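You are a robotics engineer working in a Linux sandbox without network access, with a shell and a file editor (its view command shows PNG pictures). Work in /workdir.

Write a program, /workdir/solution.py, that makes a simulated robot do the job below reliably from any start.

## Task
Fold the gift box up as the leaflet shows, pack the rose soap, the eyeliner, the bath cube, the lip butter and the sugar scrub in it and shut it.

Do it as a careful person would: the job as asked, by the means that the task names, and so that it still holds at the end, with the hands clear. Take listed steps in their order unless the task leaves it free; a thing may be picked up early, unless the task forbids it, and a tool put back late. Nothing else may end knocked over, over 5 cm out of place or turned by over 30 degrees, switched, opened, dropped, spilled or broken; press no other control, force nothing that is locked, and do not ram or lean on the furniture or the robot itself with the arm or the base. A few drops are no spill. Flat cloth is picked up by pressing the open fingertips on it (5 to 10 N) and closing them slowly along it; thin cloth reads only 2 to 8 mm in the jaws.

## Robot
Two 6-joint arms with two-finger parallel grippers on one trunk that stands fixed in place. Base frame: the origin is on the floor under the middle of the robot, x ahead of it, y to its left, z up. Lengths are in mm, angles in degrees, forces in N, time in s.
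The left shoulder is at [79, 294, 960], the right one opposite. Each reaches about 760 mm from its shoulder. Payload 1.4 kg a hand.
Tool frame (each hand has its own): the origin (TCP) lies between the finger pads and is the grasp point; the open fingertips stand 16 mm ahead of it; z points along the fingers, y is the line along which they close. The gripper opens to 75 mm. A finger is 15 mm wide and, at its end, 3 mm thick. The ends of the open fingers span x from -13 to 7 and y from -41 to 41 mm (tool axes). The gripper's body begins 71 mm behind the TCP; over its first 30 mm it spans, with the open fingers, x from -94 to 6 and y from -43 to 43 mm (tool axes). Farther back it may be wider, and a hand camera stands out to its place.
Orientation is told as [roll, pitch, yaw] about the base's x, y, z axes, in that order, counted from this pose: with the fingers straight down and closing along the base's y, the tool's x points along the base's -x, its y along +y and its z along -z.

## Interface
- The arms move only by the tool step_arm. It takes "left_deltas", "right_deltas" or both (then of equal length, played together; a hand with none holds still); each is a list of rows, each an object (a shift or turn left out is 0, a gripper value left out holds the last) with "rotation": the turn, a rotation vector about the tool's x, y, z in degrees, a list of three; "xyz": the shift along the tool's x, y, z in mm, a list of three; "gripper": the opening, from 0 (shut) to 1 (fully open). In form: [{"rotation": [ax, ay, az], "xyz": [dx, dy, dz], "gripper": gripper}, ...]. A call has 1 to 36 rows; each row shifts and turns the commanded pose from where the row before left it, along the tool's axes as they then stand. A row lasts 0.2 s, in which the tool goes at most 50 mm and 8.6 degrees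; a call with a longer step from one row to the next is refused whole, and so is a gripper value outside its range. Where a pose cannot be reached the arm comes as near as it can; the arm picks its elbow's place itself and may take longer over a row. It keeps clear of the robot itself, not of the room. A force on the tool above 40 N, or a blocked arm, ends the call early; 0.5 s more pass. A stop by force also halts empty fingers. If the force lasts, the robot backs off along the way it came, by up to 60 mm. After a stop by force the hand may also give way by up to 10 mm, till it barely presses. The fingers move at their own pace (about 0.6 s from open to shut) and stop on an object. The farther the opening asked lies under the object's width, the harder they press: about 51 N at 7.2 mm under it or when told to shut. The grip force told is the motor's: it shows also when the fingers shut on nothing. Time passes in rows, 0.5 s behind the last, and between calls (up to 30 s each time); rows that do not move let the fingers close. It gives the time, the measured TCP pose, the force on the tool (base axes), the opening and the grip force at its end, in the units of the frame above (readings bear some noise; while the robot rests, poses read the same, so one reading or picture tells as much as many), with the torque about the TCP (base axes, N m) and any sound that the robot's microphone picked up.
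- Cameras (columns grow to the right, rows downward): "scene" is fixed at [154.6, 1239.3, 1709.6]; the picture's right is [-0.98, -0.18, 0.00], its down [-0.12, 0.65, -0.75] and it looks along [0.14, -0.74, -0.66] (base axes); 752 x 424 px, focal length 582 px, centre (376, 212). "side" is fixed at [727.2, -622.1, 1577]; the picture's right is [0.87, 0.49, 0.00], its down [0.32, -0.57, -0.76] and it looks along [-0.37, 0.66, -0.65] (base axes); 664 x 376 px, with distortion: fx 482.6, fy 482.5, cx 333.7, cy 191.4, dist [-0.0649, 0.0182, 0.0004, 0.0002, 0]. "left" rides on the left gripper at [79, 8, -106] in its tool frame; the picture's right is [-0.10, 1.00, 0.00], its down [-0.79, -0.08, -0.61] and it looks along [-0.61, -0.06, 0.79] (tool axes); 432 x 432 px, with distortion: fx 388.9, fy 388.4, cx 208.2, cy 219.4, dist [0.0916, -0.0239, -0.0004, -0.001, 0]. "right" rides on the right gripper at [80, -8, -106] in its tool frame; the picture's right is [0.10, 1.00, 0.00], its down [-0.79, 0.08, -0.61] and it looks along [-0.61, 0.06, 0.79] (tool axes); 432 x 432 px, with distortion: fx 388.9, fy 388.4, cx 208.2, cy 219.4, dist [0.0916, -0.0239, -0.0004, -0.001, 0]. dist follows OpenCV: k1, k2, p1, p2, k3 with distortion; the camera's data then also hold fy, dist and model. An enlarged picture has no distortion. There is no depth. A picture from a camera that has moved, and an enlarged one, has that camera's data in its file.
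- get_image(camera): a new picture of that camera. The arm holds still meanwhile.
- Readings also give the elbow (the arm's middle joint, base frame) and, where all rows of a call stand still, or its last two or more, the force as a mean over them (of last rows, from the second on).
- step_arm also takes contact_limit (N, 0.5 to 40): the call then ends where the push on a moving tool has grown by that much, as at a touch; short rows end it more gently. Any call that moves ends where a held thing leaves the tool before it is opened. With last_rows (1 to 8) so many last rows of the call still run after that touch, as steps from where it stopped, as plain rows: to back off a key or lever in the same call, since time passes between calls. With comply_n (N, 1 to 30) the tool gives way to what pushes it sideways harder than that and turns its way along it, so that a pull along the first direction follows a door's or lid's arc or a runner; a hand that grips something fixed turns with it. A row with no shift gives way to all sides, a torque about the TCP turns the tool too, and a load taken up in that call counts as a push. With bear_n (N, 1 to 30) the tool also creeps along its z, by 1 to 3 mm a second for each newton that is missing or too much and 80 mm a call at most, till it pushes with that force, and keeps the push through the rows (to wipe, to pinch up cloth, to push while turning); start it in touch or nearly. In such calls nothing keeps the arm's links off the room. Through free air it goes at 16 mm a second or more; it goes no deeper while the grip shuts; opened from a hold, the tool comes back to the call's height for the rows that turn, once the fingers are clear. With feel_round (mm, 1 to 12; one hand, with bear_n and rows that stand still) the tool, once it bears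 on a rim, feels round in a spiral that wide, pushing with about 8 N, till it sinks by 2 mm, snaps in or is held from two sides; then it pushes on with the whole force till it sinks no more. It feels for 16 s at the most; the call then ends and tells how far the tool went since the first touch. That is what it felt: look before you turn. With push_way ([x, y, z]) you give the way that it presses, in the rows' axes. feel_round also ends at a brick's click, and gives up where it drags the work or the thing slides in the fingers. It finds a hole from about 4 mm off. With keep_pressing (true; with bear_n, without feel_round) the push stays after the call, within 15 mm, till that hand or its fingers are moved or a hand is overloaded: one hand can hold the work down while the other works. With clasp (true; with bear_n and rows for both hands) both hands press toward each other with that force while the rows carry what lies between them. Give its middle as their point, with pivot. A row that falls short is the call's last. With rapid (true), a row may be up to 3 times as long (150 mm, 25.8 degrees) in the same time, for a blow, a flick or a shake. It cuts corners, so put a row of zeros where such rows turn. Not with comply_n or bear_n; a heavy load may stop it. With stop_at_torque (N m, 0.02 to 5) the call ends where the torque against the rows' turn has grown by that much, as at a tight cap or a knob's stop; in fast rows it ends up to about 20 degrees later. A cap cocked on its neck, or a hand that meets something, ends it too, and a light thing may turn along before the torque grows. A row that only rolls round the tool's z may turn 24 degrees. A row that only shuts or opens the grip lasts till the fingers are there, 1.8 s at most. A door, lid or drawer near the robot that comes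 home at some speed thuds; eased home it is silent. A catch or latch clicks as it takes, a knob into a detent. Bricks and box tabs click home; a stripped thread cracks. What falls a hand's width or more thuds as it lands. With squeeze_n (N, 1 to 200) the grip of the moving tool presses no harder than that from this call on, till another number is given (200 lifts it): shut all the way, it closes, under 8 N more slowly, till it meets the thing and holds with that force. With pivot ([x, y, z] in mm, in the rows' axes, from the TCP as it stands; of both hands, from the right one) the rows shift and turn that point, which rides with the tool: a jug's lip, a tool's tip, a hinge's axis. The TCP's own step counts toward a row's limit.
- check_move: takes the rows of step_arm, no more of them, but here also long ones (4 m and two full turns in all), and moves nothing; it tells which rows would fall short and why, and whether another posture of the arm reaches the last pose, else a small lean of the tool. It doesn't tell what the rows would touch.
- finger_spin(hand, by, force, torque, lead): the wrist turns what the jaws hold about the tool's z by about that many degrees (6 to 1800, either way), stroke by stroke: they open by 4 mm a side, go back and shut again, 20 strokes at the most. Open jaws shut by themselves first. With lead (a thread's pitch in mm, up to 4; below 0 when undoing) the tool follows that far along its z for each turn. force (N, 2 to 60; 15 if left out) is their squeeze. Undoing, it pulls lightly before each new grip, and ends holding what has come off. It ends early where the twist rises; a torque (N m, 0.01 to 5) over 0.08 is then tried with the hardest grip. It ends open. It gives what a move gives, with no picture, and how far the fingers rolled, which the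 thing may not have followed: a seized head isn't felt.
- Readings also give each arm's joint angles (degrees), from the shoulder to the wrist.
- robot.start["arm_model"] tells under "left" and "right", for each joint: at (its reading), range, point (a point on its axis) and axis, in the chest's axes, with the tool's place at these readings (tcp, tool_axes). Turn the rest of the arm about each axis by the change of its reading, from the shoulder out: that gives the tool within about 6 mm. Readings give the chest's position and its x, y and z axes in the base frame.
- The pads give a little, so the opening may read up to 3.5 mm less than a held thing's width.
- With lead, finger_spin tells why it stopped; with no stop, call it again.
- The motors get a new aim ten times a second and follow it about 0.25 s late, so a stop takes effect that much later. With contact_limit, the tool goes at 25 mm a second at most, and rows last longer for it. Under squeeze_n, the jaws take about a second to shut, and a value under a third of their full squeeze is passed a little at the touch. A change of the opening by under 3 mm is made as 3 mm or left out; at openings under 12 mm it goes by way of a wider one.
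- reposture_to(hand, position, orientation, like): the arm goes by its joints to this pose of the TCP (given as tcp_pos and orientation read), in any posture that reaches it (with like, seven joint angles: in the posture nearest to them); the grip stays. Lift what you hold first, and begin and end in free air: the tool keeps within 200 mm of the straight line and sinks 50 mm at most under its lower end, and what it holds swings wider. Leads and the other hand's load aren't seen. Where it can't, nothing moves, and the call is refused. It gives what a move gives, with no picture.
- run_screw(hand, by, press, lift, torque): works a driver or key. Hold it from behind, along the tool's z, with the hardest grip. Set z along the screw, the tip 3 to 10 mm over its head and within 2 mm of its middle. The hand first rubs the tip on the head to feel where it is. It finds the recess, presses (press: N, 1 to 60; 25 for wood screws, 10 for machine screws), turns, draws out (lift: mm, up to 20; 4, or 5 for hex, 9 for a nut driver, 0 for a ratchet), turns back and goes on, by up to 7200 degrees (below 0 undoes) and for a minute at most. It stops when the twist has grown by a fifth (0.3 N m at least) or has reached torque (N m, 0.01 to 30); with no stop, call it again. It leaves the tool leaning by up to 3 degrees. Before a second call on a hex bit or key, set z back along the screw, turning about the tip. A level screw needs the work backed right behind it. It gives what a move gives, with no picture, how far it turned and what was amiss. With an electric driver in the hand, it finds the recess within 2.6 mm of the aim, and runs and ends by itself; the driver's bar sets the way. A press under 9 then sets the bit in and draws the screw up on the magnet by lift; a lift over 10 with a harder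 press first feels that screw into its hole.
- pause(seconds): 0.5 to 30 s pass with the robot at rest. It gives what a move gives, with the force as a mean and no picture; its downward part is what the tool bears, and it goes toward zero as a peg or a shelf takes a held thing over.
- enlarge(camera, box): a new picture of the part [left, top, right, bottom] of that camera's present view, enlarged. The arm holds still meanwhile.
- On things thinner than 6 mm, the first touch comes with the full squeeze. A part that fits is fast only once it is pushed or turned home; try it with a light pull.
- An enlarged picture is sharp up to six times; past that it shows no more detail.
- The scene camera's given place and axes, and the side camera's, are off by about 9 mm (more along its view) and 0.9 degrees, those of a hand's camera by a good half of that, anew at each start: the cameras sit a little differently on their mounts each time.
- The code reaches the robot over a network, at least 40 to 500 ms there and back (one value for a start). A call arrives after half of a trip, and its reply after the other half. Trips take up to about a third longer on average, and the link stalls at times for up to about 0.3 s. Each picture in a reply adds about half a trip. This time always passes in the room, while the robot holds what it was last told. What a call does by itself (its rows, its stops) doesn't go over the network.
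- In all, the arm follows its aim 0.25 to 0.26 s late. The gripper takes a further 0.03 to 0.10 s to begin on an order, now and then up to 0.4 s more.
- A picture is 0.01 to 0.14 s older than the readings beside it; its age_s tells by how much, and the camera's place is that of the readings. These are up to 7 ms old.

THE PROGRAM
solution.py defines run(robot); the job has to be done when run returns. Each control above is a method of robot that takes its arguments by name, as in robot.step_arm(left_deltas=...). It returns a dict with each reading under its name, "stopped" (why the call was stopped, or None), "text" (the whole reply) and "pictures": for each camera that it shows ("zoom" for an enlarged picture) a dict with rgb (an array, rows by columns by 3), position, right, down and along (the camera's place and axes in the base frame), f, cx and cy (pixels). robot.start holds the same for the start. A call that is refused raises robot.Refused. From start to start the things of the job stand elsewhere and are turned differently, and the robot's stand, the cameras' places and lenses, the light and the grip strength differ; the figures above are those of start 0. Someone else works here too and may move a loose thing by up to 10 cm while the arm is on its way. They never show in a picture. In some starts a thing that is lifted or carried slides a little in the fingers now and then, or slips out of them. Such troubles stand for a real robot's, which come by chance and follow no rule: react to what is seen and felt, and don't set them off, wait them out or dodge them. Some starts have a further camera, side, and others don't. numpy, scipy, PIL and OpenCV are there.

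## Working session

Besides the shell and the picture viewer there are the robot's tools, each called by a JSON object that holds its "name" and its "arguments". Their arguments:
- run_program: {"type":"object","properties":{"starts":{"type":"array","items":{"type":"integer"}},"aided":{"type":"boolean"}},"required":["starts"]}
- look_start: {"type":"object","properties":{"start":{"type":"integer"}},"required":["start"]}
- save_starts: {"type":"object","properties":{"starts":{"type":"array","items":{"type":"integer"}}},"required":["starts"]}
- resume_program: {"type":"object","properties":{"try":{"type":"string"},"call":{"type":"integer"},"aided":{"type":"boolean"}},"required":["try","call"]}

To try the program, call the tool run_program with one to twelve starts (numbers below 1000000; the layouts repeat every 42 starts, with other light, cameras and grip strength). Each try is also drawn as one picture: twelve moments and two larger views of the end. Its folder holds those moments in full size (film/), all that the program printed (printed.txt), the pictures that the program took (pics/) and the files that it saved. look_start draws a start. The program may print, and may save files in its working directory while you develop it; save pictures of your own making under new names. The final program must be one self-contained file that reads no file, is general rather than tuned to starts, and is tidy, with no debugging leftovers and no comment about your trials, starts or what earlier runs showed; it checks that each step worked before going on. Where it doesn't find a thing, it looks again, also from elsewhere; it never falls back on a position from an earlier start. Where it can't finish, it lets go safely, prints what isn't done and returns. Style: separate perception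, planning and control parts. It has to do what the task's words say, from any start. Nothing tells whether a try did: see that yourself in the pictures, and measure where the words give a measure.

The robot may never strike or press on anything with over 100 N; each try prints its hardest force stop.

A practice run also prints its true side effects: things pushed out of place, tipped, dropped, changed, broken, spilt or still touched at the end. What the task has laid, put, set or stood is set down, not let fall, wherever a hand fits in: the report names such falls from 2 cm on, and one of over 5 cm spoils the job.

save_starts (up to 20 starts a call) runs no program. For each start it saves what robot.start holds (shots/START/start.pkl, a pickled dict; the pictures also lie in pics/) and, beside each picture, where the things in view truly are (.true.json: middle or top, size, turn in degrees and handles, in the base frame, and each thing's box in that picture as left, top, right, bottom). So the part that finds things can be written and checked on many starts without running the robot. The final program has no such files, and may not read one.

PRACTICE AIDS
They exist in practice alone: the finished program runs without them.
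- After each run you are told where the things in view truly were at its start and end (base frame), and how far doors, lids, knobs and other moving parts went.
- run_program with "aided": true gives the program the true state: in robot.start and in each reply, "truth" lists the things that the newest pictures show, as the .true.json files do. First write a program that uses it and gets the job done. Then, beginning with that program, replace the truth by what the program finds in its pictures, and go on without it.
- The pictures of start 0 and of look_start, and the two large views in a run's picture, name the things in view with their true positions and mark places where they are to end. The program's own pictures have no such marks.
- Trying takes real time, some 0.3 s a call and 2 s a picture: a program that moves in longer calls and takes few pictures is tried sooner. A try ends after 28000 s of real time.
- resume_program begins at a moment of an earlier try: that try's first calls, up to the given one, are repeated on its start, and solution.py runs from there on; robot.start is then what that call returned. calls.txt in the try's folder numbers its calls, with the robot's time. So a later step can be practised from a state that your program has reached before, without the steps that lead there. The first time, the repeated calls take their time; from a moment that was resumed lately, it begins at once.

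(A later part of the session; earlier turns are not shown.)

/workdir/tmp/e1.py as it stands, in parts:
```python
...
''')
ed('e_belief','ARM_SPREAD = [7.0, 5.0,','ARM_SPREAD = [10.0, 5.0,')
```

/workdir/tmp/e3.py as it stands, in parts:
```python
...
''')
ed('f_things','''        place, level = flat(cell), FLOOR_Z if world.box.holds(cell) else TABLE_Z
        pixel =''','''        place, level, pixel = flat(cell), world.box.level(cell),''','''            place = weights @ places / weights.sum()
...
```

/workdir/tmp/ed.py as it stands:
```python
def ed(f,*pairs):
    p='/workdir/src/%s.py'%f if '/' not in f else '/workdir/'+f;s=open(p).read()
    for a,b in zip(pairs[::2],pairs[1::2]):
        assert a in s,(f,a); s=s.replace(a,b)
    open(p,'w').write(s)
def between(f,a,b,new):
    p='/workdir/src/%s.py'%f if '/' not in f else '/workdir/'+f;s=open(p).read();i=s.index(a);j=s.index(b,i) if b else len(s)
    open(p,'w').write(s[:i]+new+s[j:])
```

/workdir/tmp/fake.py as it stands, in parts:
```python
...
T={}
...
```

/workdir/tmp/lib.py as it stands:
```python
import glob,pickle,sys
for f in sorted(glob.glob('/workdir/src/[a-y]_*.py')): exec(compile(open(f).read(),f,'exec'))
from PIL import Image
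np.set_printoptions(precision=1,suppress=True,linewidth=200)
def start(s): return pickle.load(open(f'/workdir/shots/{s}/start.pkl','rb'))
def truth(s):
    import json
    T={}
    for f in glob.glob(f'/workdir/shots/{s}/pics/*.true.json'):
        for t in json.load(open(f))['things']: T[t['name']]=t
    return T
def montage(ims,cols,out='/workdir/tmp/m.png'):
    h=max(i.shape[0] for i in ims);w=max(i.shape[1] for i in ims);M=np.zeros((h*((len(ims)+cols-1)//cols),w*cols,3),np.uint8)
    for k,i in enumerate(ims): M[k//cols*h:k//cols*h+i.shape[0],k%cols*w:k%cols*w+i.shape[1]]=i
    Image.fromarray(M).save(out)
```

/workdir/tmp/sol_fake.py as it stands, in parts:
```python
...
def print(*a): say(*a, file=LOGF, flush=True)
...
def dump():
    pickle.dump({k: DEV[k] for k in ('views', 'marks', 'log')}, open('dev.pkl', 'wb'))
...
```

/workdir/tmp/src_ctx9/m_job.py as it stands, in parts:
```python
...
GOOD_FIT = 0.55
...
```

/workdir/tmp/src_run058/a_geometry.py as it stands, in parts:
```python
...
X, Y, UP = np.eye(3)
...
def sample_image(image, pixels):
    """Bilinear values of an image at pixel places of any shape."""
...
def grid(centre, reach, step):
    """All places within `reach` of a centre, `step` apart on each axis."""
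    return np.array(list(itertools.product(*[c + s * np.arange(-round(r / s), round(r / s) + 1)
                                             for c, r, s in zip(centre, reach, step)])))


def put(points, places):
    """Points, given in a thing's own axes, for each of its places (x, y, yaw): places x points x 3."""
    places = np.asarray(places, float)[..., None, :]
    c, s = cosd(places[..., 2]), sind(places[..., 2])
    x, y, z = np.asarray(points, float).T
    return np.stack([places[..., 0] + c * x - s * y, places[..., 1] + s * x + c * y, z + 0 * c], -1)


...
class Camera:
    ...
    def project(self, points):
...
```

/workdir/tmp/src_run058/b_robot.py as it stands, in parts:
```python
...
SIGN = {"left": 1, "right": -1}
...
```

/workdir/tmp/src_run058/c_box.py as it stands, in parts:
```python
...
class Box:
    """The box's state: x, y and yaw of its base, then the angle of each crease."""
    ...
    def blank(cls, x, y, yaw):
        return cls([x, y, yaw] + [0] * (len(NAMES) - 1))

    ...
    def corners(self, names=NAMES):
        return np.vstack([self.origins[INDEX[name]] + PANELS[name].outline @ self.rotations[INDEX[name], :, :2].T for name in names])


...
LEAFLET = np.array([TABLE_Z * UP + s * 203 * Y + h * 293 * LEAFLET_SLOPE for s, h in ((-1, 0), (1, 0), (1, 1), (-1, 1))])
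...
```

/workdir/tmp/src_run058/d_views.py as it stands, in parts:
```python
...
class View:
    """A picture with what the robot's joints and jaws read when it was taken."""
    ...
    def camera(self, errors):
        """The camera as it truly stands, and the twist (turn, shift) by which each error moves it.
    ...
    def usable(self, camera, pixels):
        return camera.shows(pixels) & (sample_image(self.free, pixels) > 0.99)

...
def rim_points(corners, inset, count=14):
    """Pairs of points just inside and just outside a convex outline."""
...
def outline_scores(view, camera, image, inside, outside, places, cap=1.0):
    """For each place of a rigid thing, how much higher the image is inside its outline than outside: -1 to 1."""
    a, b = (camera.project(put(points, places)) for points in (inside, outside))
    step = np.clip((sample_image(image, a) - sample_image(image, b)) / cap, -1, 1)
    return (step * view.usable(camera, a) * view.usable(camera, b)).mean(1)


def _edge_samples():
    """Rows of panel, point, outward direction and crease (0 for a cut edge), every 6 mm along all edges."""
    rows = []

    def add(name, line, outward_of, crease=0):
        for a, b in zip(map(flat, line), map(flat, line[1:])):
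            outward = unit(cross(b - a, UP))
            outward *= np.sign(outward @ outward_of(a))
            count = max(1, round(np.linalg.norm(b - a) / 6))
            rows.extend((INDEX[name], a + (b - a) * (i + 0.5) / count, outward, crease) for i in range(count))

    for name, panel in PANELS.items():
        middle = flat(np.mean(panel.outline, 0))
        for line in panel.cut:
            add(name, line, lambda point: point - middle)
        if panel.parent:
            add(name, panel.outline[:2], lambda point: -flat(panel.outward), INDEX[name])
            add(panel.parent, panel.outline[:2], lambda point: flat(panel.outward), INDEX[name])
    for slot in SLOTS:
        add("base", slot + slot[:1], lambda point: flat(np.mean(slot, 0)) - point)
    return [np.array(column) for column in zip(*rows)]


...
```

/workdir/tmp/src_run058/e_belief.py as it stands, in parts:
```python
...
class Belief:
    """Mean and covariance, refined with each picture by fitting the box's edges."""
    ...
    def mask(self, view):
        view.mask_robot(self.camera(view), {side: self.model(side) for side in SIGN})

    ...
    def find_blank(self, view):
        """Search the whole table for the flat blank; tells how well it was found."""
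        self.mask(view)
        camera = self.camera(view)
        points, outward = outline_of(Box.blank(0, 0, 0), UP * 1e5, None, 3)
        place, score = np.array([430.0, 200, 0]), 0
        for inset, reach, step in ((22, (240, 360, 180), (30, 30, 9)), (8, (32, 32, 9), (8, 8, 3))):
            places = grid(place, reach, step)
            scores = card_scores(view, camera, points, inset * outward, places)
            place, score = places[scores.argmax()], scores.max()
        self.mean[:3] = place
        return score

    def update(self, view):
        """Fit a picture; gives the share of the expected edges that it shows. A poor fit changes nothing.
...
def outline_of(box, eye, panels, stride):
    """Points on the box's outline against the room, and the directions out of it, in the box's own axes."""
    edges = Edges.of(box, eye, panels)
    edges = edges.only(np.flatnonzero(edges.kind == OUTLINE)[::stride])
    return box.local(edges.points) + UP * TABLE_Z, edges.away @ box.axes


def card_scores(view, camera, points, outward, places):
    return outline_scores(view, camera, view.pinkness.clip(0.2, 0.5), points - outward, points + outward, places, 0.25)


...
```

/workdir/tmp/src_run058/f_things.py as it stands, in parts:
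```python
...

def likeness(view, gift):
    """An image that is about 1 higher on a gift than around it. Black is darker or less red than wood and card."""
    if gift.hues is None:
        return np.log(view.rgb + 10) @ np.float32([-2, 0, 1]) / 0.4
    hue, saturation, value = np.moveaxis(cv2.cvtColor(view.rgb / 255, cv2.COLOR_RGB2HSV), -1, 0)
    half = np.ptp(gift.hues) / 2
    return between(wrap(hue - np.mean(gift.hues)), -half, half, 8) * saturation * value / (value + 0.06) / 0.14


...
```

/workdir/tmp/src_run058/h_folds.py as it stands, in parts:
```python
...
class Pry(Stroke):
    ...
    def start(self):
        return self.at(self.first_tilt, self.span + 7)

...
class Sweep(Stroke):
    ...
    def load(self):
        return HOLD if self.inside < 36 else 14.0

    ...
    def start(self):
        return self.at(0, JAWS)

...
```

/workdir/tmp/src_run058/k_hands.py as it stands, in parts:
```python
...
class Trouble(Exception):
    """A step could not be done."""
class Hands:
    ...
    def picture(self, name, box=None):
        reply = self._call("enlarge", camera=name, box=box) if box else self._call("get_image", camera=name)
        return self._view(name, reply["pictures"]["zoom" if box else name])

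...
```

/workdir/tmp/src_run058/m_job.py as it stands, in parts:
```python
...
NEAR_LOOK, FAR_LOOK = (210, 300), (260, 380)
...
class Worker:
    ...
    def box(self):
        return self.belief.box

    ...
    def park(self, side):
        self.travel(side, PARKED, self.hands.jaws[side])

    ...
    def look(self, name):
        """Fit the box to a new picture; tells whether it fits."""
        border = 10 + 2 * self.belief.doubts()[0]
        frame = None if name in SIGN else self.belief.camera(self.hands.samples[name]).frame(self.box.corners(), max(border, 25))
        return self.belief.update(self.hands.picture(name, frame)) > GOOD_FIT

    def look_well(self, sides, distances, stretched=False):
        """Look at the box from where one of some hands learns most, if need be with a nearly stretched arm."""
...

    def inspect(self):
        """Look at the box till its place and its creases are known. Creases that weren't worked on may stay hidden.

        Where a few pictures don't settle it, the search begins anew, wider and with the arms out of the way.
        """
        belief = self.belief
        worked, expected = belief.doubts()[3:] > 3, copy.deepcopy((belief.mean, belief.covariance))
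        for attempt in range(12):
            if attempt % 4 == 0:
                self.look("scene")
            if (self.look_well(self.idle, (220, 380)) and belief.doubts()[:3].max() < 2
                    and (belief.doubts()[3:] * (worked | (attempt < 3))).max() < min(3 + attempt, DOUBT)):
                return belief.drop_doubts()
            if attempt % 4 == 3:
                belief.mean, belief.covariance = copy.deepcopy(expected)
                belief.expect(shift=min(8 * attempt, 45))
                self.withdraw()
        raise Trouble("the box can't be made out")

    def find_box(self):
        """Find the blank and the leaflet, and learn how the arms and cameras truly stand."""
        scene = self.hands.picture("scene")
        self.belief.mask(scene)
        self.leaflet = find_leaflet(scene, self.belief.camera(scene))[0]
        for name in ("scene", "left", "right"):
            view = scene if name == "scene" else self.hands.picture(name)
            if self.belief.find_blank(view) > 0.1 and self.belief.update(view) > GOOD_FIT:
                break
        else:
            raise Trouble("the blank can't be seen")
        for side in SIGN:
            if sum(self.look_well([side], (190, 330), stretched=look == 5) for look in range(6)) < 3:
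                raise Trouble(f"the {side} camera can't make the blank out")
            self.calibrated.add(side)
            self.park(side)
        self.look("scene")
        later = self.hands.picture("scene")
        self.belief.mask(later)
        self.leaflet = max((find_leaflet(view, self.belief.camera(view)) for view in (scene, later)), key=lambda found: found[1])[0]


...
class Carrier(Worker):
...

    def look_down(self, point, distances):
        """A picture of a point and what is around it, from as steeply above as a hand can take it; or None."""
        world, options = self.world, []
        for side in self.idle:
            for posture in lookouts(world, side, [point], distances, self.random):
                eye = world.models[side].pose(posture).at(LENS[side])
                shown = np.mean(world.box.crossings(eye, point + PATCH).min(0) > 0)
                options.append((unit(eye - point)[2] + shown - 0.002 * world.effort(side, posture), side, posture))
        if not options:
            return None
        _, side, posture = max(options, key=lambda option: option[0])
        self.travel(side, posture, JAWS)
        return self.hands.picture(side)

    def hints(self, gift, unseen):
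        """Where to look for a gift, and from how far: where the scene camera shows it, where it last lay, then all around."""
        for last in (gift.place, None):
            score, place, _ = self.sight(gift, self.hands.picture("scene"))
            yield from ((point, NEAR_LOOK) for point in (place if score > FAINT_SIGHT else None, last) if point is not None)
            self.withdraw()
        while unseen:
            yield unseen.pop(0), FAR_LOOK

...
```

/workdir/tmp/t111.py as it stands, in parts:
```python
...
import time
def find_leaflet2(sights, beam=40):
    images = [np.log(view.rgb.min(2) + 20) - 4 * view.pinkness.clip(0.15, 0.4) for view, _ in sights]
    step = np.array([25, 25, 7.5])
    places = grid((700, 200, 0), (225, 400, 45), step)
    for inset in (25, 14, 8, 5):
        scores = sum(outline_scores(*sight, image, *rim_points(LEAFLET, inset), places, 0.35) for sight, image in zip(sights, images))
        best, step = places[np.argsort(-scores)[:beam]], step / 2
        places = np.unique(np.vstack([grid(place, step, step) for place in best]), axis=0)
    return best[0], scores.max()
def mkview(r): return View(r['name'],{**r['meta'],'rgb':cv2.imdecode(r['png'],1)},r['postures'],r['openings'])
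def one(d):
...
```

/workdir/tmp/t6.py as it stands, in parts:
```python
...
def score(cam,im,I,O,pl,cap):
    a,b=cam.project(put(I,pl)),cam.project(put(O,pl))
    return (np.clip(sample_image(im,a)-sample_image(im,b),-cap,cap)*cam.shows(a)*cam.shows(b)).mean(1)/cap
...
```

```bash
cd /workdir && python3 - <<'EOF'
import sys;sys.path.insert(0,'tmp')
from ed import *
between('tmp/t111.py','def find_leaflet2','def mkview','''def leaflet_scores(view, camera, places, inset):
    inside, outside = rim_points(LEAFLET, inset)
    least, pixels = view.rgb.min(2), camera.project(put(inside, places))
    coloured = (sample_image(least - 0.8 * view.rgb.max(2), pixels) < 0) & view.usable(camera, pixels)
    return outline_scores(view, camera, np.log(least + 20), inside, outside, places, 0.35) - coloured.mean(1)
def find_leaflet2(sights, beam=40):
    step = np.array([25, 25, 7.5])
    places = grid((700, 200, 0), (225, 400, 45), step)
    for inset in (25, 14, 8, 5):
        scores = sum(leaflet_scores(*sight, places, inset) for sight in sights)
        best, step = places[np.argsort(-scores)[:beam]], step / 2
        places = np.unique(np.vstack([grid(place, step, step) for place in best]), axis=0)
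    return best[0], scores.max()
''')
EOF
timeout 560 python3 tmp/t111.py "05[378]" | cut -c1-155
```

```text
/053_start45 ref 1.07 [603 153 -15] old [-3  3  0] | hands 0.16[0 0 2] scene 0.65[ 9  0 -2] | start 1.30[ 3 -3 -1] noside 0.68[0 0 0] 4 0.8s
/053_start46 ref 0.96 [596 196  15] old [ 1 -1  0] | hands 0.29[ 0 -3  0] scene 0.70[0 0 0] | start 0.96[  9 -12   0] noside 0.48[12 -9  3] 4 0.7s
/053_start47 ref 1.40 [593 206  -7] old [ 0  3 -2] | hands 0.69[-6 -6  1] scene 0.68[ 3  0 -1] | start 0.87[  9 -25   0] noside 0.51[  9 -25   1] 4 0.8s
/053_start48 ref 1.16 [668  50   0] old [12 -2 -2] | hands 0.04[ -87 -262  -35] scene 0.72[12 -6  0] | start 0.71[ 0 12  0] noside 0.62[15  0  0] 4 0.8s
/053_start49 ref 1.13 [653 284   4] old [-1  0  0] | hands 0.25[  0 -12   1] scene 0.66[-3  0  0] | start 0.91[ 6 -9  0] noside 0.63[ 9 -9  0] 4 0.8s
/053_start50 ref 0.88 [600 178  12] old [ 3 -3  0] | hands 0.11[ 34 -84   8] scene 0.74[ 3 -3  0] | start 0.69[9 6 5] noside 0.76[28 -6  0] 4 0.8s
/053_start51 ref 1.20 [740 128 -11] old [-4  2  0] | hands 0.16[-18 -12  10] scene 0.66[0 0 0] | start 0.59[18 -9 -4] noside 0.54[ 15 -43   1] 4 0.8s
/053_start52 ref 1.33 [656 331  -7] old [ 6  0 -3] | hands 0.34[ -12 -140    2] scene 0.60[ 9  0 -2] | start 0.81[ 0  6 -1] noside 0.82[0 6 0] 4 0.8s
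/053_start57 ref 1.25 [628 234  15] old [ 0 -3  1] | hands 0.21[-28  96   0] scene 0.71[ 0 -3  0] | start 0.97[ 15 -15   2] noside 0.81[15 -9  0] 4 0.9s
/053_start58 ref 0.80 [734  90 -13] old [-15   3   2] | hands 0.05[-12 -21   2] scene 0.66[-12   3   1] | start 0.46[ 0 -9  2] noside 0.54[-21  15   2] 4 0
/053_start59 ref 1.35 [609 128 -15] old [ 6 -5 -1] | hands 0.25[0 0 0] scene 0.73[ 6 -3 -1] | start 0.41[21 12  3] noside 0.58[-9  0 -2] 4 0.8s
/053_start61 ref 1.50 [634  12  -1] old [ -4 -12   0] | hands 0.38[ 0 -6  0] scene 0.68[ -3 -12   0] | start 1.13[12  9  0] noside 0.60[ 12 -12   0] 4 0.8s
/057_start60 ref 1.06 [618  62 -12] old [ 1  1 -1] | hands 0.19[ -3 -31   5] scene 0.68[ 6 -3 -1] | start 1.03[9 0 2] noside 0.64[ 9  0 -1] 4 0.8s
/057_start62 ref 1.21 [678 134  24] old [-2  0  0] | hands 0.18[ 3 -6  1] scene 0.65[ 0 -3  0] | start 0.61[-31  12   0] noside 0.49[ -9 -12   0] 4 0.8s
/057_start63 ref 1.47 [534 250  -4] old [ 4  3 -2] | hands 0.50[ 0 15  0] scene 0.75[ 6  0 -1] | start 1.13[ 15 -12   0] noside 0.62[ 15 -18   0] 4 0.8s
/057_start64 ref 1.24 [593 350   1] old [-2  1  0] | hands 0.40[ 3 12  0] scene 0.69[ 6  0 -1] | start 0.62[-12  -9   2] noside 0.51[  9 -15   1] 4 0.8s
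/057_start66 ref 0.80 [618 196   4] old [-2  4  0] | hands 0.18[ 3 -6  1] scene 0.71[ 6  3 -2] | start 0.67[ 12 -12   3] noside 0.65[ 6 12  0] 4 0.9s
/057_start67 ref 1.19 [631 312  -2] old [-11   1   0] | hands 0.23[18 -9 -6] scene 0.66[-9  0  0] | start 0.88[12 -9  0] noside 0.40[ 31 -65   6] 4 0.8s
/057_start69 ref 1.08 [621  46 -15] old [1 0 0] | hands 0.20[ 15 131   5] scene 0.73[0 0 0] | start 0.66[ 6 21  0] noside 0.36[ 0 -3  2] 4 0.7s
/057_start70 ref 1.09 [709 165 -14] old [-4  5  0] | hands 0.11[34 81 -5] scene 0.66[ 6  0 -1] | start 1.01[9 0 0] noside 0.54[  3 -18   1] 4 0.8s
/057_start71 ref 1.41 [612 271  -9] old [ 4 -3  0] | hands 0.27[ 9 50  0] scene 0.76[ 3 -3  0] | start 1.02[  6 -12  -2] noside 0.65[  6 -12  -2] 4 0.7s
/057_start72 ref 1.09 [593 128  -3] old [ 1  0 -1] | hands 0.30[-6  3  1] scene 0.69[0 0 0] | start 0.57[12 -9  2] noside 0.55[25  6 -2] 4 0.8s
/057_start73 ref 1.37 [615 250  -4] old [0 0 1] | hands 0.29[15 -3 -3] scene 0.62[0 0 0] | start 1.17[18 -9  0] noside 0.53[18 -6  1] 4 0.7s
/057_start74 ref 1.21 [634 128 -24] old [ 1  0 -1] | hands 0.16[-12  -9   2] scene 0.71[ 0 -3  0] | start 0.93[  3 -12   1] noside 0.65[ 6 -3  0] 4 0.8s
058_start102 ref 1.37 [621  59 -13] old [ 1 -3  0] | hands 0.20[-6  0  1] scene 0.80[ 0 -3  0] | start 1.20[3 3 0] noside 0.67[ 9  3 -1] 4 0.8s
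058_start108 ref 1.44 [625 196   4] old [ 6  0 -1] | hands 0.46[0 9 0] scene 0.74[6 0 0] | start 1.03[12 -3  0] noside 0.61[ 15 -15  -1] 4 0.8s
058_start111 ref 1.39 [618  50 -13] old [ 9 -9 -1] | hands 0.36[-6 -9  1] scene 0.75[ 9 -9  0] | start 0.83[-6  3  0] noside 0.53[ 6 -9 -2] 4 0.7s
058_start116 ref 1.30 [637 125 -24] old [ 1 -3  0] | hands 0.39[-9 -3  2] scene 0.70[0 0 0] | start 0.85[3 3 0] noside 0.80[6 3 0] 4 0.8s
058_start121 ref 1.60 [700 218   3] old [-6 -4 -1] | hands 0.75[0 6 0] scene 0.63[ 6 -6 -2] | start 0.97[ 15 -12   1] noside 0.74[ 3 15 -2] 4 0.8s
/058_start76 ref 1.58 [668 309  -1] old [-2  4  0] | hands 0.53[-6  0  2] scene 0.69[0 3 0] | start 0.97[25 -6 -1] noside 0.45[12  0  3] 4 0.8s
/058_start78 ref 1.11 [734 231 -22] old [-4  2  1] | hands 0.20[ 9 28  0] scene 0.61[3 0 0] | start 0.82[ 6 12  0] noside 0.45[-15 -53   1] 4 0.7s
/058_start80 ref 0.73 [762  18 -15] old [1 3 0] | hands 0.05[ -28 -137   13] scene 0.58[3 0 0] | start 0.73[-28  37   0] noside 0.45[ 9 -6 -1] 4 0.8s
/058_start81 ref 1.71 [581 309  13] old [4 9 0] | hands 0.36[  9 -34   0] scene 0.73[0 0 0] | start 0.83[12  9 -1] noside 0.73[ 0 -3  0] 4 0.8s
/058_start82 ref 1.16 [750 -15   7] old [ 8 -2 -1] | hands 0.20[-3  9  2] scene 0.71[ 6 -3  0] | start 0.75[6 6 5] noside 0.79[18 21  0] 4 0.8s
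/058_start83 ref 0.99 [687 146  -8] old [ 0 -6  0] | hands 0.20[3 6 0] scene 0.54[ 0 -3  0] | start 0.88[-3  3  0] noside 0.52[-6 -6  0] 4 0.8s
/058_start85 ref 1.33 [746 231  12] old [ 0 -4  0] | hands 0.23[-6  6 -2] scene 0.68[ 0 -3  0] | start 0.64[6 6 0] noside 0.60[3 6 1] 4 0.7s
```

```bash
cd /workdir && cat > tmp/t112.py <<'EOF'
__name__0=__name__;__name__='x'
exec(open('/workdir/tmp/t111.py').read())
__name__=__name__0
def S(B,V):
    for v in V: B.mask(v)
    return [(v,B.camera(v)) for v in V]
def refs():
    R={}
    for d in sorted(glob.glob('/workdir/runs/0[45][0-9]_*')):
        try:
            D=pickle.load(open(d+'/dev.pkl','rb'));m=pickle.loads(D['marks'][min(D['marks'])]);R[int(d.split('start')[1])%42]=m['job']['leaflet']
        except Exception as e: pass
    return R
def two(s):
    st=start(s);P={h:np.delete(np.array(st[h+'_joint angles'],float),2) for h in SIGN};W={n:View(n,p,P,dict(left=75,right=75)) for n,p in st['pictures'].items()};B=Belief()
    return [find_leaflet2(S(B,[W[n] for n in ns if n in W])) for ns in (('scene','side','left','right'),('scene','side'),('scene','left','right'),('scene',))]
if __name__=='__main__':
    import os
    if not os.path.exists('/workdir/tmp/leafrefs.pkl'): pickle.dump(refs(),open('/workdir/tmp/leafrefs.pkl','wb'))
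    R=pickle.load(open('/workdir/tmp/leafrefs.pkl','rb'))
    L=list(range(504,544))
    for s,r in zip(L,Pool(2).imap(two,L)):
        ref=R.get(s%42,r[0][0]);print(s,s%42 in R,*['%.2f%s'%(x[1],(x[0]-ref).astype(int)) for x in r])
EOF
timeout 570 python3 tmp/t112.py
```

```text
504 True 0.74[-3 -3  1] 0.76[-3 -3  1] 0.59[-3 -3  1] 0.64[  9 -12   0]
505 True 1.02[ 18 -14  -4] 1.02[ 18 -14  -4] 0.66[ 15 -11   0] 0.66[ 15 -11   0]
506 True 0.72[27 -9  0] 0.72[27 -9  0] 0.50[21 25  0] 0.50[21 25  0]
507 True 1.00[ 6 -7  1] 1.05[  9 -10   2] 0.42[ 6 -7  1] 0.51[  0 -35   1]
508 True 0.96[ 5 -4  1] 0.93[ 5 -4  1] 0.57[ 5 -7  1] 0.53[ 5 -7  1]
509 True 1.24[-2  5  2] 1.20[-2  5  2] 0.97[0 2 2] 1.00[0 0 2]
510 True 0.94[-6  5  1] 0.94[-6  5  1] 0.81[-15   8   1] 0.81[-15   8   1]
511 True 0.71[10  0 -3] 0.69[10  0 -3] 0.74[ 16 -10  -1] 0.76[ 16 -10  -1]
512 True 0.85[15 12  3] 0.87[15 12  3] 0.73[18 18  3] 0.67[15 15  3]
513 True 0.93[-4  0  2] 0.93[-4  0  2] 0.63[-1 12  0] 0.63[-1 12  0]
514 True 0.70[-6 11  2] 0.69[5 2 2] 0.74[-6 21  2] 0.77[-6 21  2]
515 True 0.58[-13   4   9] 0.52[-1 26  3] 0.77[-26  -4   2] 0.62[-19 -13   1]
516 True 0.78[ 8 16  0] 0.86[ 8 13  0] 0.62[11 25  2] 0.69[ 8 25  1]
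517 True 1.27[ 5 12  0] 1.17[ 5 12  0] 0.72[ 9 12  0] 0.61[ 9 12  0]
518 True 0.99[20 -3  0] 0.99[20 -3  0] 0.58[23  0  6] 0.58[23  0  6]
519 True 0.28[34 -2 -5] 0.33[31  0 -5] 0.46[22 34 -2] 0.50[25 44 -1]
520 True 0.83[27 -9 -3] 0.83[27 -9 -3] 0.70[18 -6  0] 0.70[18 -6  0]
521 True 0.61[15 20 -1] 0.61[18 11  0] 0.37[-12 -16   4] 0.29[-19 -19   4]
522 True 1.12[-1 28  1] 1.12[-1 28  1] 0.98[ 2 25  0] 0.99[ 2 22  0]
523 True 0.73[16 -9 -3] 0.73[16 -9 -3] 0.68[ 32 -15  -5] 0.68[ 32 -15  -5]
524 True 0.94[ 8 -3  0] 0.94[ 8 -3  0] 0.68[ -4 -19   3] 0.72[ -4 -19   3]
525 True 0.90[  4 -18   0] 1.09[  4 -18   0] 0.39[ 14 -74   6] 0.52[  4 -43   2]
526 True 0.71[5 8 2] 0.75[5 8 2] 0.49[ 15 -60   2] 0.52[ 15 -60   2]
527 True 0.66[7 5 5] 0.79[7 5 5] 0.56[19 17  6] 0.64[10  8  5]
528 True 0.88[-21  12   0] 0.94[-12  -6   3] 0.92[-18   9   0] 0.92[-18   9   0]
529 True 0.50[26 17  4] 0.44[30 20  4] 0.39[ 20 -26   2] 0.49[ 20 -23   1]
530 True 0.68[ 3 18 -2] 0.71[ 9 18  2] 0.74[-12   9   4] 0.68[-12   9   4]
531 True 0.72[  9 -19   4] 0.85[  6 -19   5] 0.36[  3 -69   4] 0.50[  0 -59   3]
532 True 0.61[ 1 -2  2] 0.60[ 1 -2  2] 0.50[ 35 -58   4] 0.50[ 35 -58   4]
533 True 1.00[-17  10   0] 1.05[-17  10   0] 0.46[-17  13   2] 0.46[-17  13   2]
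534 True 0.88[1 9 0] 0.86[1 9 0] 0.63[-7  3  2] 0.52[-7 -3  3]
535 True 0.45[ 12 -25  -3] 0.69[  9 -25  -2] 0.22[ 30 -12   3] 0.23[ 12 -25  -3]
536 True 0.72[-1 34  2] 0.75[11 15  2] 0.87[20  3  1] 0.86[20  3  1]
537 True 0.95[ 9  4 -4] 0.95[ 9  4 -4] 0.81[ 6  4 -4] 0.81[ 6  4 -4]
538 True 0.34[-16  -1   2] 0.38[-19  11   2] 0.56[0 1 0] 0.56[ 5 -1  0]
539 True 0.80[ 22 -10  -1] 0.83[ 22 -10  -1] 0.88[ 6 -4 -5] 0.83[ 0 -4 -3]
540 True 0.79[23  9 -1] 0.79[23  9 -1] 0.52[20 12 -1] 0.52[16  0  0]
541 True 0.71[31 -4  0] 0.71[31 -4  0] 0.66[  6 -26  -2] 0.71[  6 -26  -2]
542 True 0.94[ 7 24  3] 0.94[ 7 24  3] 0.97[14 18  2] 0.97[14 18  2]
543 True 0.85[ 20 -37  -3] 0.77[ 14 -31  -2] 0.68[14  0 -1] 0.53[14  0 -1]
```

```bash
cd /workdir && python3 - <<'EOF'
import sys;sys.path.insert(0,'tmp')
from ed import *
between('f_things','def find_leaflet','def likeness','''def leaflet_scores(view, camera, places, inset):
    """How well the leaflet's white rim shows at each of some places: at most 1."""
    inside, outside = rim_points(LEAFLET, inset)
    least, pixels = view.rgb.min(2), camera.project(put(inside, places))
    coloured = (sample_image(least - 0.8 * view.rgb.max(2), pixels) < 0) & view.usable(camera, pixels)
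    return outline_scores(view, camera, np.log(least + 20), inside, outside, places, 0.35) - coloured.mean(1)


def find_leaflet(sights):
    """Place of the leaflet's lower edge in some views with their cameras, and the sum of its scores in them."""
    step = np.array([25, 25, 7.5])
    places = grid((700, 200, 0), (225, 400, 45), step)
    for inset in (25, 14, 8, 5):
        scores = sum(leaflet_scores(*sight, places, inset) for sight in sights)
        best, step = places[np.argsort(-scores)[:40]], step / 2
        places = np.unique(np.vstack([grid(place, step, step) for place in best]), axis=0)
    return best[0], scores.max()


''')
s=open('src/m_job.py').read()
i=s.index('    def look_down');j=s.index('    def hints');ld=s[i:j]
open('src/m_job.py','w').write(s[:i]+s[j:])
ed('m_job','    def inspect(self):',ld+'    def inspect(self):')
between('m_job','    def find_box','\n\n# =====','''    def place_leaflet(self, views):
        """Take the leaflet's place from some pictures; tells how well they show it."""
        for view in views:
            self.belief.mask(view)
        self.leaflet, score = find_leaflet([(view, self.belief.camera(view)) for view in views])
        return score

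    def check_leaflet(self):
        """Place the leaflet exactly. Where the scene camera shows it poorly, a hand looks at its lower corners."""
        views = [self.hands.samples["scene"], self.hands.picture("scene")]
        if self.place_leaflet(views) < 0.8:
            views += filter(None, [self.look_down(corner, FAR_LOOK) for corner in put(LEAFLET[:2], self.leaflet)])
            if self.place_leaflet(views) < 0.3:
                raise Trouble("the leaflet can't be made out")

    def find_box(self):
        """Find the leaflet and the blank, and learn from the blank how the arms and cameras truly stand."""
        views = [self.hands.picture(name) for name in ("scene", "side", *SIGN) if name in self.hands.samples]
        if self.place_leaflet(views) < 0.12:
            raise Trouble("the leaflet can't be seen")
        if not any(self.belief.find_blank(view) > 0.1 and self.belief.update(view) > GOOD_FIT for view in views):
            raise Trouble("the blank can't be seen")
        for side in SIGN:
            if sum(self.look_well([side], (190, 330), stretched=look == 5) for look in range(6)) < 3:
                raise Trouble(f"the {side} camera can't make the blank out")
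            self.calibrated.add(side)
            self.park(side)
        self.look("scene")
        self.check_leaflet()
''')
EOF
cat > tmp/t109.py <<'EOF'
exec(open('/workdir/tmp/lib.py').read())
from multiprocessing import Pool
def one(s):
    st=start(s);T=truth(s)
    P={h:np.delete(np.array(st[h+'_joint angles'],float),2) for h in SIGN};V={n:View(n,p,P,dict(left=75,right=75)) for n,p in st['pictures'].items()}
    res=[]
    for n in ('scene','side'):
        B=Belief();a=B.find_blank(V[n]);b=B.update(V[n]) if a>.1 else 0
        g=T.get('gift box');e=B.box.place-[*g['centre'][:2],g['yaw']];res.append('%.2f/%.2f %s'%(a,b,e.astype(int)))
    return res
if __name__=='__main__':
    S=list(map(int,sys.argv[1:]))
    for s,a in zip(S,Pool(2).map(one,S)): print(s,*a)
EOF
python3 tmp/t109.py $(seq 504 543); cat tmp/fake.py | head -70
```

```text
504 0.55/0.98 [-2 16  0] 0.43/0.95 [-4  1  0]
505 0.55/0.81 [ -3 -15   0] 0.54/0.92 [-15   1   0]
506 0.59/0.92 [22 -4 -1] 0.61/0.99 [-4 -5  0]
507 0.59/0.90 [-8 -8  0] 0.71/0.98 [12 -2  0]
508 0.66/0.83 [21  1  0] 0.42/0.98 [ 0 -4  0]
509 0.67/0.90 [ 4 -6  0] 0.60/0.97 [1 0 0]
510 0.62/0.85 [-3 -3  0] 0.66/0.87 [15  3  0]
511 0.65/0.95 [-2 -5  0] 0.68/0.99 [ 2 -2  0]
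512 0.60/0.87 [11 -6  0] 0.58/0.86 [-5  2  0]
513 0.67/0.92 [0 9 0] 0.70/0.97 [-1 -7  0]
514 0.51/0.98 [-9  8  0] 0.38/0.88 [-8 15  0]
515 0.54/0.88 [-1  0  0] 0.33/0.46 [  37  166 -178]
516 0.43/0.90 [0 9 0] 0.34/0.90 [-22  11   0]
517 0.63/1.00 [0 4 0] 0.47/0.98 [-17   5   0]
518 0.37/0.80 [  4 -11   0] 0.63/0.92 [-11   6   0]
519 0.32/0.81 [-10   4   0] 0.43/0.88 [1 4 0]
520 0.67/0.97 [-4 -1  0] 0.45/0.87 [-8 22  0]
521 0.21/0.86 [-20 -14   0] 0.53/0.83 [-3 12  0]
522 0.67/0.88 [1 0 0] 0.54/0.97 [ -4 -14   1]
523 0.70/0.93 [-8  1  0] 0.48/0.87 [  3 -18   0]
524 0.38/0.88 [ -4 -22   0] 0.64/0.94 [2 7 0]
525 0.59/0.90 [-14  -3  -1] 0.47/0.80 [-14   5   0]
526 0.55/0.99 [-4  6  0] 0.47/0.90 [  5 -17   0]
527 0.63/0.93 [ 5 -7  0] 0.44/0.86 [-3 -6  0]
528 0.38/0.38 [ 26 160 181] 0.62/0.99 [ 5 -6  0]
529 0.33/0.85 [ -7 -20   0] 0.28/0.83 [-18 -14   0]
530 0.52/0.90 [-15  -3   0] 0.61/0.91 [2 0 0]
531 0.49/0.81 [ -3 -12   0] 0.38/0.77 [ 2 23  0]
532 0.52/0.97 [16  0  1] 0.58/0.88 [ 1 -6  0]
533 0.50/0.93 [-14  11   0] 0.67/0.90 [-1 14  0]
534 0.68/0.94 [ 7 13  0] 0.27/0.75 [-4 11  0]
535 0.35/0.38 [ -26  133 -181] 0.27/0.43 [ -26  133 -181]
536 0.65/0.91 [3 9 0] 0.61/0.92 [  3 -12   0]
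537 0.68/0.99 [ 0 -8  0] 0.40/0.76 [ -2 -18   0]
538 0.59/0.90 [-4  2  0] 0.52/0.88 [-7 12  0]
539 0.71/0.98 [-7 -9  0] 0.65/0.88 [19 -4  0]
540 0.61/0.88 [ 6 11  0] 0.53/0.81 [10 -9  0]
541 0.65/0.99 [-17 -18  -1] 0.29/0.53 [ 57 147 178]
542 0.50/0.83 [12 -8  0] 0.59/0.87 [12 -7  0]
543 0.33/0.94 [ 0 -3  0] 0.66/0.95 [17  1  0]
# dry run with a perfect fake robot (no pictures of use)
import sys,runpy,pickle,numpy as np,os,json,glob
os.chdir('/workdir/tmp')
G=runpy.run_path(os.environ.get('SOL','/workdir/solution.py'));G=G['Hands'].__init__.__globals__
s=int(sys.argv[1]);st=pickle.load(open(f'/workdir/shots/{s}/start.pkl','rb'))
T={}
for f in glob.glob(f'/workdir/shots/{s}/pics/*.true.json'):
    for t in json.load(open(f))['things']: T[t['name']]=t
st['truth']=list(T.values())
class R:
    Refused=RuntimeError
    def __init__(s):
        s.start=st;s.r={k:v for k,v in st.items() if k not in('pictures','truth')};s.r['stopped']=None;s.r['text']=''
        if G.get('RESUME'): s.r.update(pickle.loads(G['RESUME'][1])['reading']);s.start=dict(s.r)
        s.p={h:G['hand_pose'](h,np.delete(np.array(s.r[h+'_joint angles']),2)).backed(16) for h in('left','right')}
    def step_arm(s,**k):
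        for h in s.p:
            rows=k.get(h+'_deltas',[]);assert len(rows)<=36
            for r in rows:
                p=s.p[h];s.p[h]=G['Pose'](p.at(np.array(r['xyz'])),p.axes@G['turn'](r.get('rotation',[0,0,0])))
                if 'gripper' in r: s.r[h+'_width']=max(75*r['gripper'],R.floor)
                q=G['solve_joints'](h,s.p[h].backed(-16));s.r[h+'_joint angles']=list(np.insert(q,2,0))
                if G['joint_room'](q)<0: print('LIMIT',q)
        s.r['time']+=.2*max(len(k.get(h+'_deltas',[])) for h in s.p)+.7;return dict(s.r)
    def get_image(s,camera): return dict(s.r,pictures={camera:st['pictures'][camera]})
    def enlarge(s,camera,box): return dict(s.r,pictures={'zoom':st['pictures'][camera]})
    def pause(s,seconds): return dict(s.r)
def _look(job,name,reach=0):
    B=job.belief;n=G['BOX_VALUES'];B.covariance[:n]=0;B.covariance[:,:n]=0;B.loosen(np.arange(n),np.ones(n)*.5);return .9
G['Worker'].look=_look;G['RESCUE']=False;G['fresh']=lambda:{}
def _sight(job,g,view):
    if g.place is not None: return 1,g.place,g.level
    t=T[g.name];return 1,np.array([*t['centre'][:2],t['yaw']])+np.r_[(job.box.place-G['tplace']())[:2],0],740.
G['Carrier'].sight=_sight
_r=G['Carrier'].reach_for
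def _rf(job,*a):
    p=_r(job,*a);R.floor=p[0].width;return p
G['Carrier'].reach_for=_rf;R.floor=0
G['hook'](G['Carrier'],'carry',after=lambda*a:setattr(R,'floor',0))
G['hook'](G['Folder'],'begin',before=lambda job,m:setattr(R,'floor',8.5 if m.work==G['FRONT_WALL'] else 0))
G['hook'](G['Folder'],'lock',before=lambda*a:setattr(R,'floor',0))
def _ck(h,*a): h.clicks+=1
G['hook'](G['Hands'],'grip',after=_ck)
if len(sys.argv)>2: G['Worker'].look_well=lambda job,*a,**k:_look(job,0)
G['LOGF']=open('/workdir/tmp/log%d.txt'%s,'w')
G['dump']=lambda:pickle.dump(dict(marks=G['DEV']['marks']),open('/workdir/tmp/dev%d.pkl'%s,'wb'))
G['run'](R())
```

```bash
cd /workdir && python3 - <<'EOF'
import sys;sys.path.insert(0,'tmp')
from ed import *
ed('d_views','def _edge_samples():','''def narrow_down(scores_at, centre, reach, step, insets):
    """The place where an outline scores best, and its score. The best places of a coarse grid are followed through finer ones."""
    places = grid(centre, reach, step)
    for inset in insets:
        scores = scores_at(places, inset)
        best, step = places[np.argsort(-scores)[:40]], np.divide(step, 2)
        places = np.unique(np.vstack([grid(place, step, step) for place in best]), axis=0)
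    return best[0], scores.max()


def _edge_samples():''')
between('f_things','    step = np.array([25, 25, 7.5])','\n\ndef likeness','''    return narrow_down(lambda places, inset: sum(leaflet_scores(*sight, places, inset) for sight in sights),
                       (700, 200, 0), (225, 400, 45), (25, 25, 7.5), (25, 14, 8, 5))
''')
between('e_belief','        place, score = np.array([430.0, 200, 0]), 0','        return score\n','''        self.mean[:3], score = narrow_down(lambda places, inset: card_scores(view, camera, points, inset * outward, places),
                                           (430, 200, 0), (240, 360, 180), (30, 30, 9), (22, 12, 6))
''')
EOF
python3 tmp/t109.py $(seq 504 543) $(seq 0 41) | awk '{print}' | cut -c1-70 | paste - - 
```

```text
504 0.47/0.98 [-2 16  0] 0.35/0.95 [-4  1  0]	505 0.50/0.81 [ -3 -15   0] 0.41/0.92 [-15   1   0]
506 0.48/0.92 [22 -4 -1] 0.53/0.99 [-4 -5  0]	507 0.49/0.90 [-8 -8  0] 0.64/0.98 [12 -2  0]
508 0.63/0.83 [21  1  0] 0.38/0.98 [ 0 -4  0]	509 0.61/0.90 [ 4 -6  0] 0.51/0.97 [1 0 0]
510 0.56/0.85 [-3 -3  0] 0.54/0.87 [15  3  0]	511 0.57/0.95 [-2 -5  0] 0.61/0.99 [ 2 -2  0]
512 0.59/0.87 [11 -6  0] 0.49/0.86 [-5  2  0]	513 0.60/0.92 [0 9 0] 0.57/0.97 [-1 -7  0]
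514 0.48/0.98 [-9  8  0] 0.31/0.88 [-8 15  0]	515 0.52/0.87 [-1  0  0] 0.27/0.92 [ 0 20  0]
516 0.37/0.90 [0 9 0] 0.27/0.90 [-22  11   0]	517 0.59/1.00 [0 4 0] 0.37/0.98 [-16   5   0]
518 0.31/0.80 [  4 -11   0] 0.51/0.92 [-11   6   0]	519 0.28/0.81 [-10   4   0] 0.35/0.88 [1 4 0]
520 0.60/0.97 [-4 -1  0] 0.36/0.87 [-8 22  0]	521 0.19/0.86 [-20 -14   0] 0.44/0.83 [-3 11  0]
522 0.62/0.88 [1 0 0] 0.45/0.97 [ -4 -14   1]	523 0.58/0.93 [-8  1  0] 0.42/0.87 [  3 -18   0]
524 0.34/0.88 [ -4 -22   0] 0.62/0.94 [2 7 0]	525 0.45/0.90 [-14  -3  -1] 0.41/0.80 [-14   5   0]
526 0.47/0.99 [-4  6  0] 0.38/0.90 [  5 -17   0]	527 0.56/0.93 [ 5 -7  0] 0.36/0.86 [-3 -6  0]
528 0.66/0.99 [-17   1   0] 0.50/0.99 [ 5 -6  0]	529 0.31/0.85 [ -7 -20   0] 0.23/0.83 [-18 -14   0]
530 0.40/0.90 [-15  -3   0] 0.49/0.91 [2 0 0]	531 0.43/0.81 [ -3 -12   0] 0.30/0.77 [ 2 23  0]
532 0.43/0.97 [16  0  1] 0.52/0.88 [ 1 -6  0]	533 0.40/0.93 [-14  11   0] 0.57/0.90 [-1 14  0]
534 0.66/0.94 [ 7 13  0] 0.22/0.75 [-4 11  0]	535 0.51/0.98 [-18 -16   0] 0.31/0.95 [-14  -7   0]
536 0.58/0.91 [3 9 0] 0.48/0.92 [  3 -12   0]	537 0.69/0.99 [ 0 -8  0] 0.31/0.76 [ -2 -18   0]
538 0.49/0.90 [-4  2  0] 0.42/0.88 [-7 12  0]	539 0.71/0.98 [-7 -9  0] 0.62/0.88 [19 -4  0]
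540 0.49/0.88 [ 6 11  0] 0.43/0.81 [10 -9  0]	541 0.53/0.99 [-17 -18  -1] 0.29/0.97 [-12  18   0]
542 0.43/0.83 [12 -8  0] 0.47/0.87 [12 -7  0]	543 0.28/0.94 [ 0 -3  0] 0.57/0.95 [17  1  0]
0 0.62/0.99 [-1  2  0] 0.53/0.91 [  8 -10   0]	1 0.49/0.97 [-4 -9  0] 0.44/0.84 [  1 -13   0]
2 0.38/0.91 [ -4 -11   0] 0.56/0.98 [-4  0  0]	3 0.48/0.93 [-4  8  0] 0.25/0.78 [-19   8   0]
4 0.60/1.00 [-18  -4   0] 0.54/0.92 [2 7 0]	5 0.57/0.97 [-18  -2   0] 0.62/0.94 [15 -4  0]
6 0.67/0.95 [-7 -5 -1] 0.34/0.92 [23 13  0]	7 0.55/0.99 [-11 -11   0] 0.21/0.91 [-22   2   0]
8 0.43/0.87 [-32   1   1] 0.49/0.83 [0 1 0]	9 0.56/0.82 [-17   9   0] 0.36/0.88 [-29   2   0]
10 0.36/0.93 [-6 11  0] 0.38/0.92 [-11   7   0]	11 0.29/0.34 [  36  136 -181] 0.63/0.92 [ 3 -3  0]
12 0.55/0.97 [22 -3  0] 0.25/0.89 [ -7 -14   0]	13 0.58/0.93 [-10   2  -1] 0.37/0.92 [ 3 -4  0]
14 0.65/0.92 [-20  10   0] 0.28/0.97 [-11  23   0]	15 0.61/0.96 [-12   8   0] 0.46/0.92 [7 0 0]
16 0.58/0.93 [-13  -7   0] 0.24/0.81 [-12  -1   0]	17 0.66/0.97 [-4 18  0] 0.34/0.86 [-31  12   0]
18 0.44/0.94 [-1 -8  0] 0.52/0.89 [20 11  0]	19 0.67/0.93 [13  0  0] 0.37/0.97 [-4 11  0]
20 0.30/0.90 [ -6 -20   0] 0.31/0.80 [ 7 -5  0]	21 0.37/0.93 [-4 -3  0] 0.30/0.81 [ 6 -5  0]
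22 0.54/0.84 [ 0 -1  0] 0.45/0.85 [-14   4   0]	23 0.45/0.94 [-28  -2   0] 0.23/0.93 [ -2 -30   0]
24 0.33/0.99 [-12   7   1] 0.51/0.87 [2 0 0]	25 0.62/0.97 [-1 -1  0] 0.43/0.84 [ 13 -12   0]
26 0.59/0.96 [-7 -3  0] 0.11/0.95 [  5 -17   0]	27 0.45/0.96 [ 3 13  0] 0.39/0.89 [ 7 28  0]
28 0.52/0.97 [0 5 0] 0.50/0.94 [ 1 -5  0]	29 0.58/0.87 [-16  -2   0] 0.36/0.89 [12 -9  0]
30 0.47/0.97 [2 0 0] 0.57/0.94 [3 9 0]	31 0.56/0.88 [14  0  0] 0.29/0.78 [-20   7   0]
32 0.51/0.89 [-6 -9  0] 0.31/0.89 [-11   4   0]	33 0.52/1.00 [14  1  1] 0.30/0.96 [-33   4   0]
34 0.43/0.91 [-13  17   0] 0.38/0.85 [ 0 -8  0]	35 0.43/0.86 [-13  -3   0] 0.43/0.86 [-3 -5  0]
36 0.53/0.85 [0 7 0] 0.49/0.92 [17 10  0]	37 0.44/0.99 [ 8 16  1] 0.31/0.98 [-24  29   0]
38 0.57/0.98 [-25   8   0] 0.42/0.83 [-14   7   0]	39 0.52/0.98 [9 6 1] 0.40/0.91 [-14 -16   0]
40 0.50/0.97 [-5  8  0] 0.50/0.88 [ 0 -7  0]	41 0.37/0.94 [-24   3  -1] 0.47/0.90 [-9 -5  0]
```

```bash
cd /workdir && sed -i 's/np.argsort(-scores)\[:40\]/np.argsort(-scores)[:100]/' src/d_views.py && time python3 tmp/t109.py 11 26 7 535 521 528 && python3 dev2/mk.py all.py && (time timeout 500 python3 tmp/fake.py 535 q) 2>&1 | tail -5; grep -h "MARK\|TROUBLE\|^END\|Not done\|The box is\|Traceback" tmp/log535.txt | cut -c1-120
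```

```text
11 0.29/0.34 [ 36 136 178] 0.63/0.92 [ 3 -3  0]
26 0.59/0.96 [-7 -3  0] 0.11/0.95 [  5 -17   0]
7 0.55/0.99 [-11 -11   0] 0.21/0.91 [-22   2   0]
535 0.51/0.98 [-18 -16   0] 0.31/0.95 [-14  -7   0]
521 0.19/0.86 [-20 -14   0] 0.44/0.83 [-3 11  0]
528 0.66/0.99 [-17   1   0] 0.50/0.99 [ 5 -6  0]

real	5m17.314s
user	5m17.275s
sys	0m0.274s
MARK find_box 11 t13 wall3 cpu3 456,225,4 
MARK find_gifts 26 t24 wall4 cpu4 456,225,4 
MARK fold_sides 109 t163 wall4 cpu5 456,225,4 
MARK fold_ears 202 t328 wall119 cpu120 456,225,4 
MARK roll_front 263 t435 wall122 cpu122 456,225,4 
MARK fold_lid_flaps 373 t620 wall123 cpu123 456,225,4 
MARK raise_back 407 t689 wall302 cpu302 456,225,4 
MARK pack 493 t823 wall315 cpu316 456,225,4 
MARK shut 515 t863 wall317 cpu317 456,225,4 
The box is folded, packed and shut.
END t866 456,225,4 
real	0m6.766s
user	0m11.243s
sys	0m0.564s
```

```bash
cd /workdir && cat > tmp/t113.py <<'EOF'
exec(open('/workdir/tmp/lib.py').read())
ims=[]
for s,n in ((11,'scene'),(26,'side')):
    st=start(s);T=truth(s)
    P={h:np.delete(np.array(st[h+'_joint angles'],float),2) for h in SIGN};v=View(n,st['pictures'][n],P,dict(left=75,right=75))
    B=Belief();a=B.find_blank(v);im=st['pictures'][n]['rgb'].copy();g=T['gift box']
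    for box,c in ((B.box,(255,0,0)),(Box.blank(*g['centre'][:2],g['yaw']),(0,255,0))):
        pts,out=outline_of(box,UP*1e5,None,1)
        for p in B.camera(v).project(put(pts,box.place)): cv2.circle(im,p.astype(int),1,c,-1)
    ims+=[im,np.dstack([(v.pinkness.clip(.2,.5)-.2)*850*(0.5+.5*v.free)]*3).astype(np.uint8)]
montage(ims,2)
EOF
python3 tmp/t113.py
```

```text
(no output)
```

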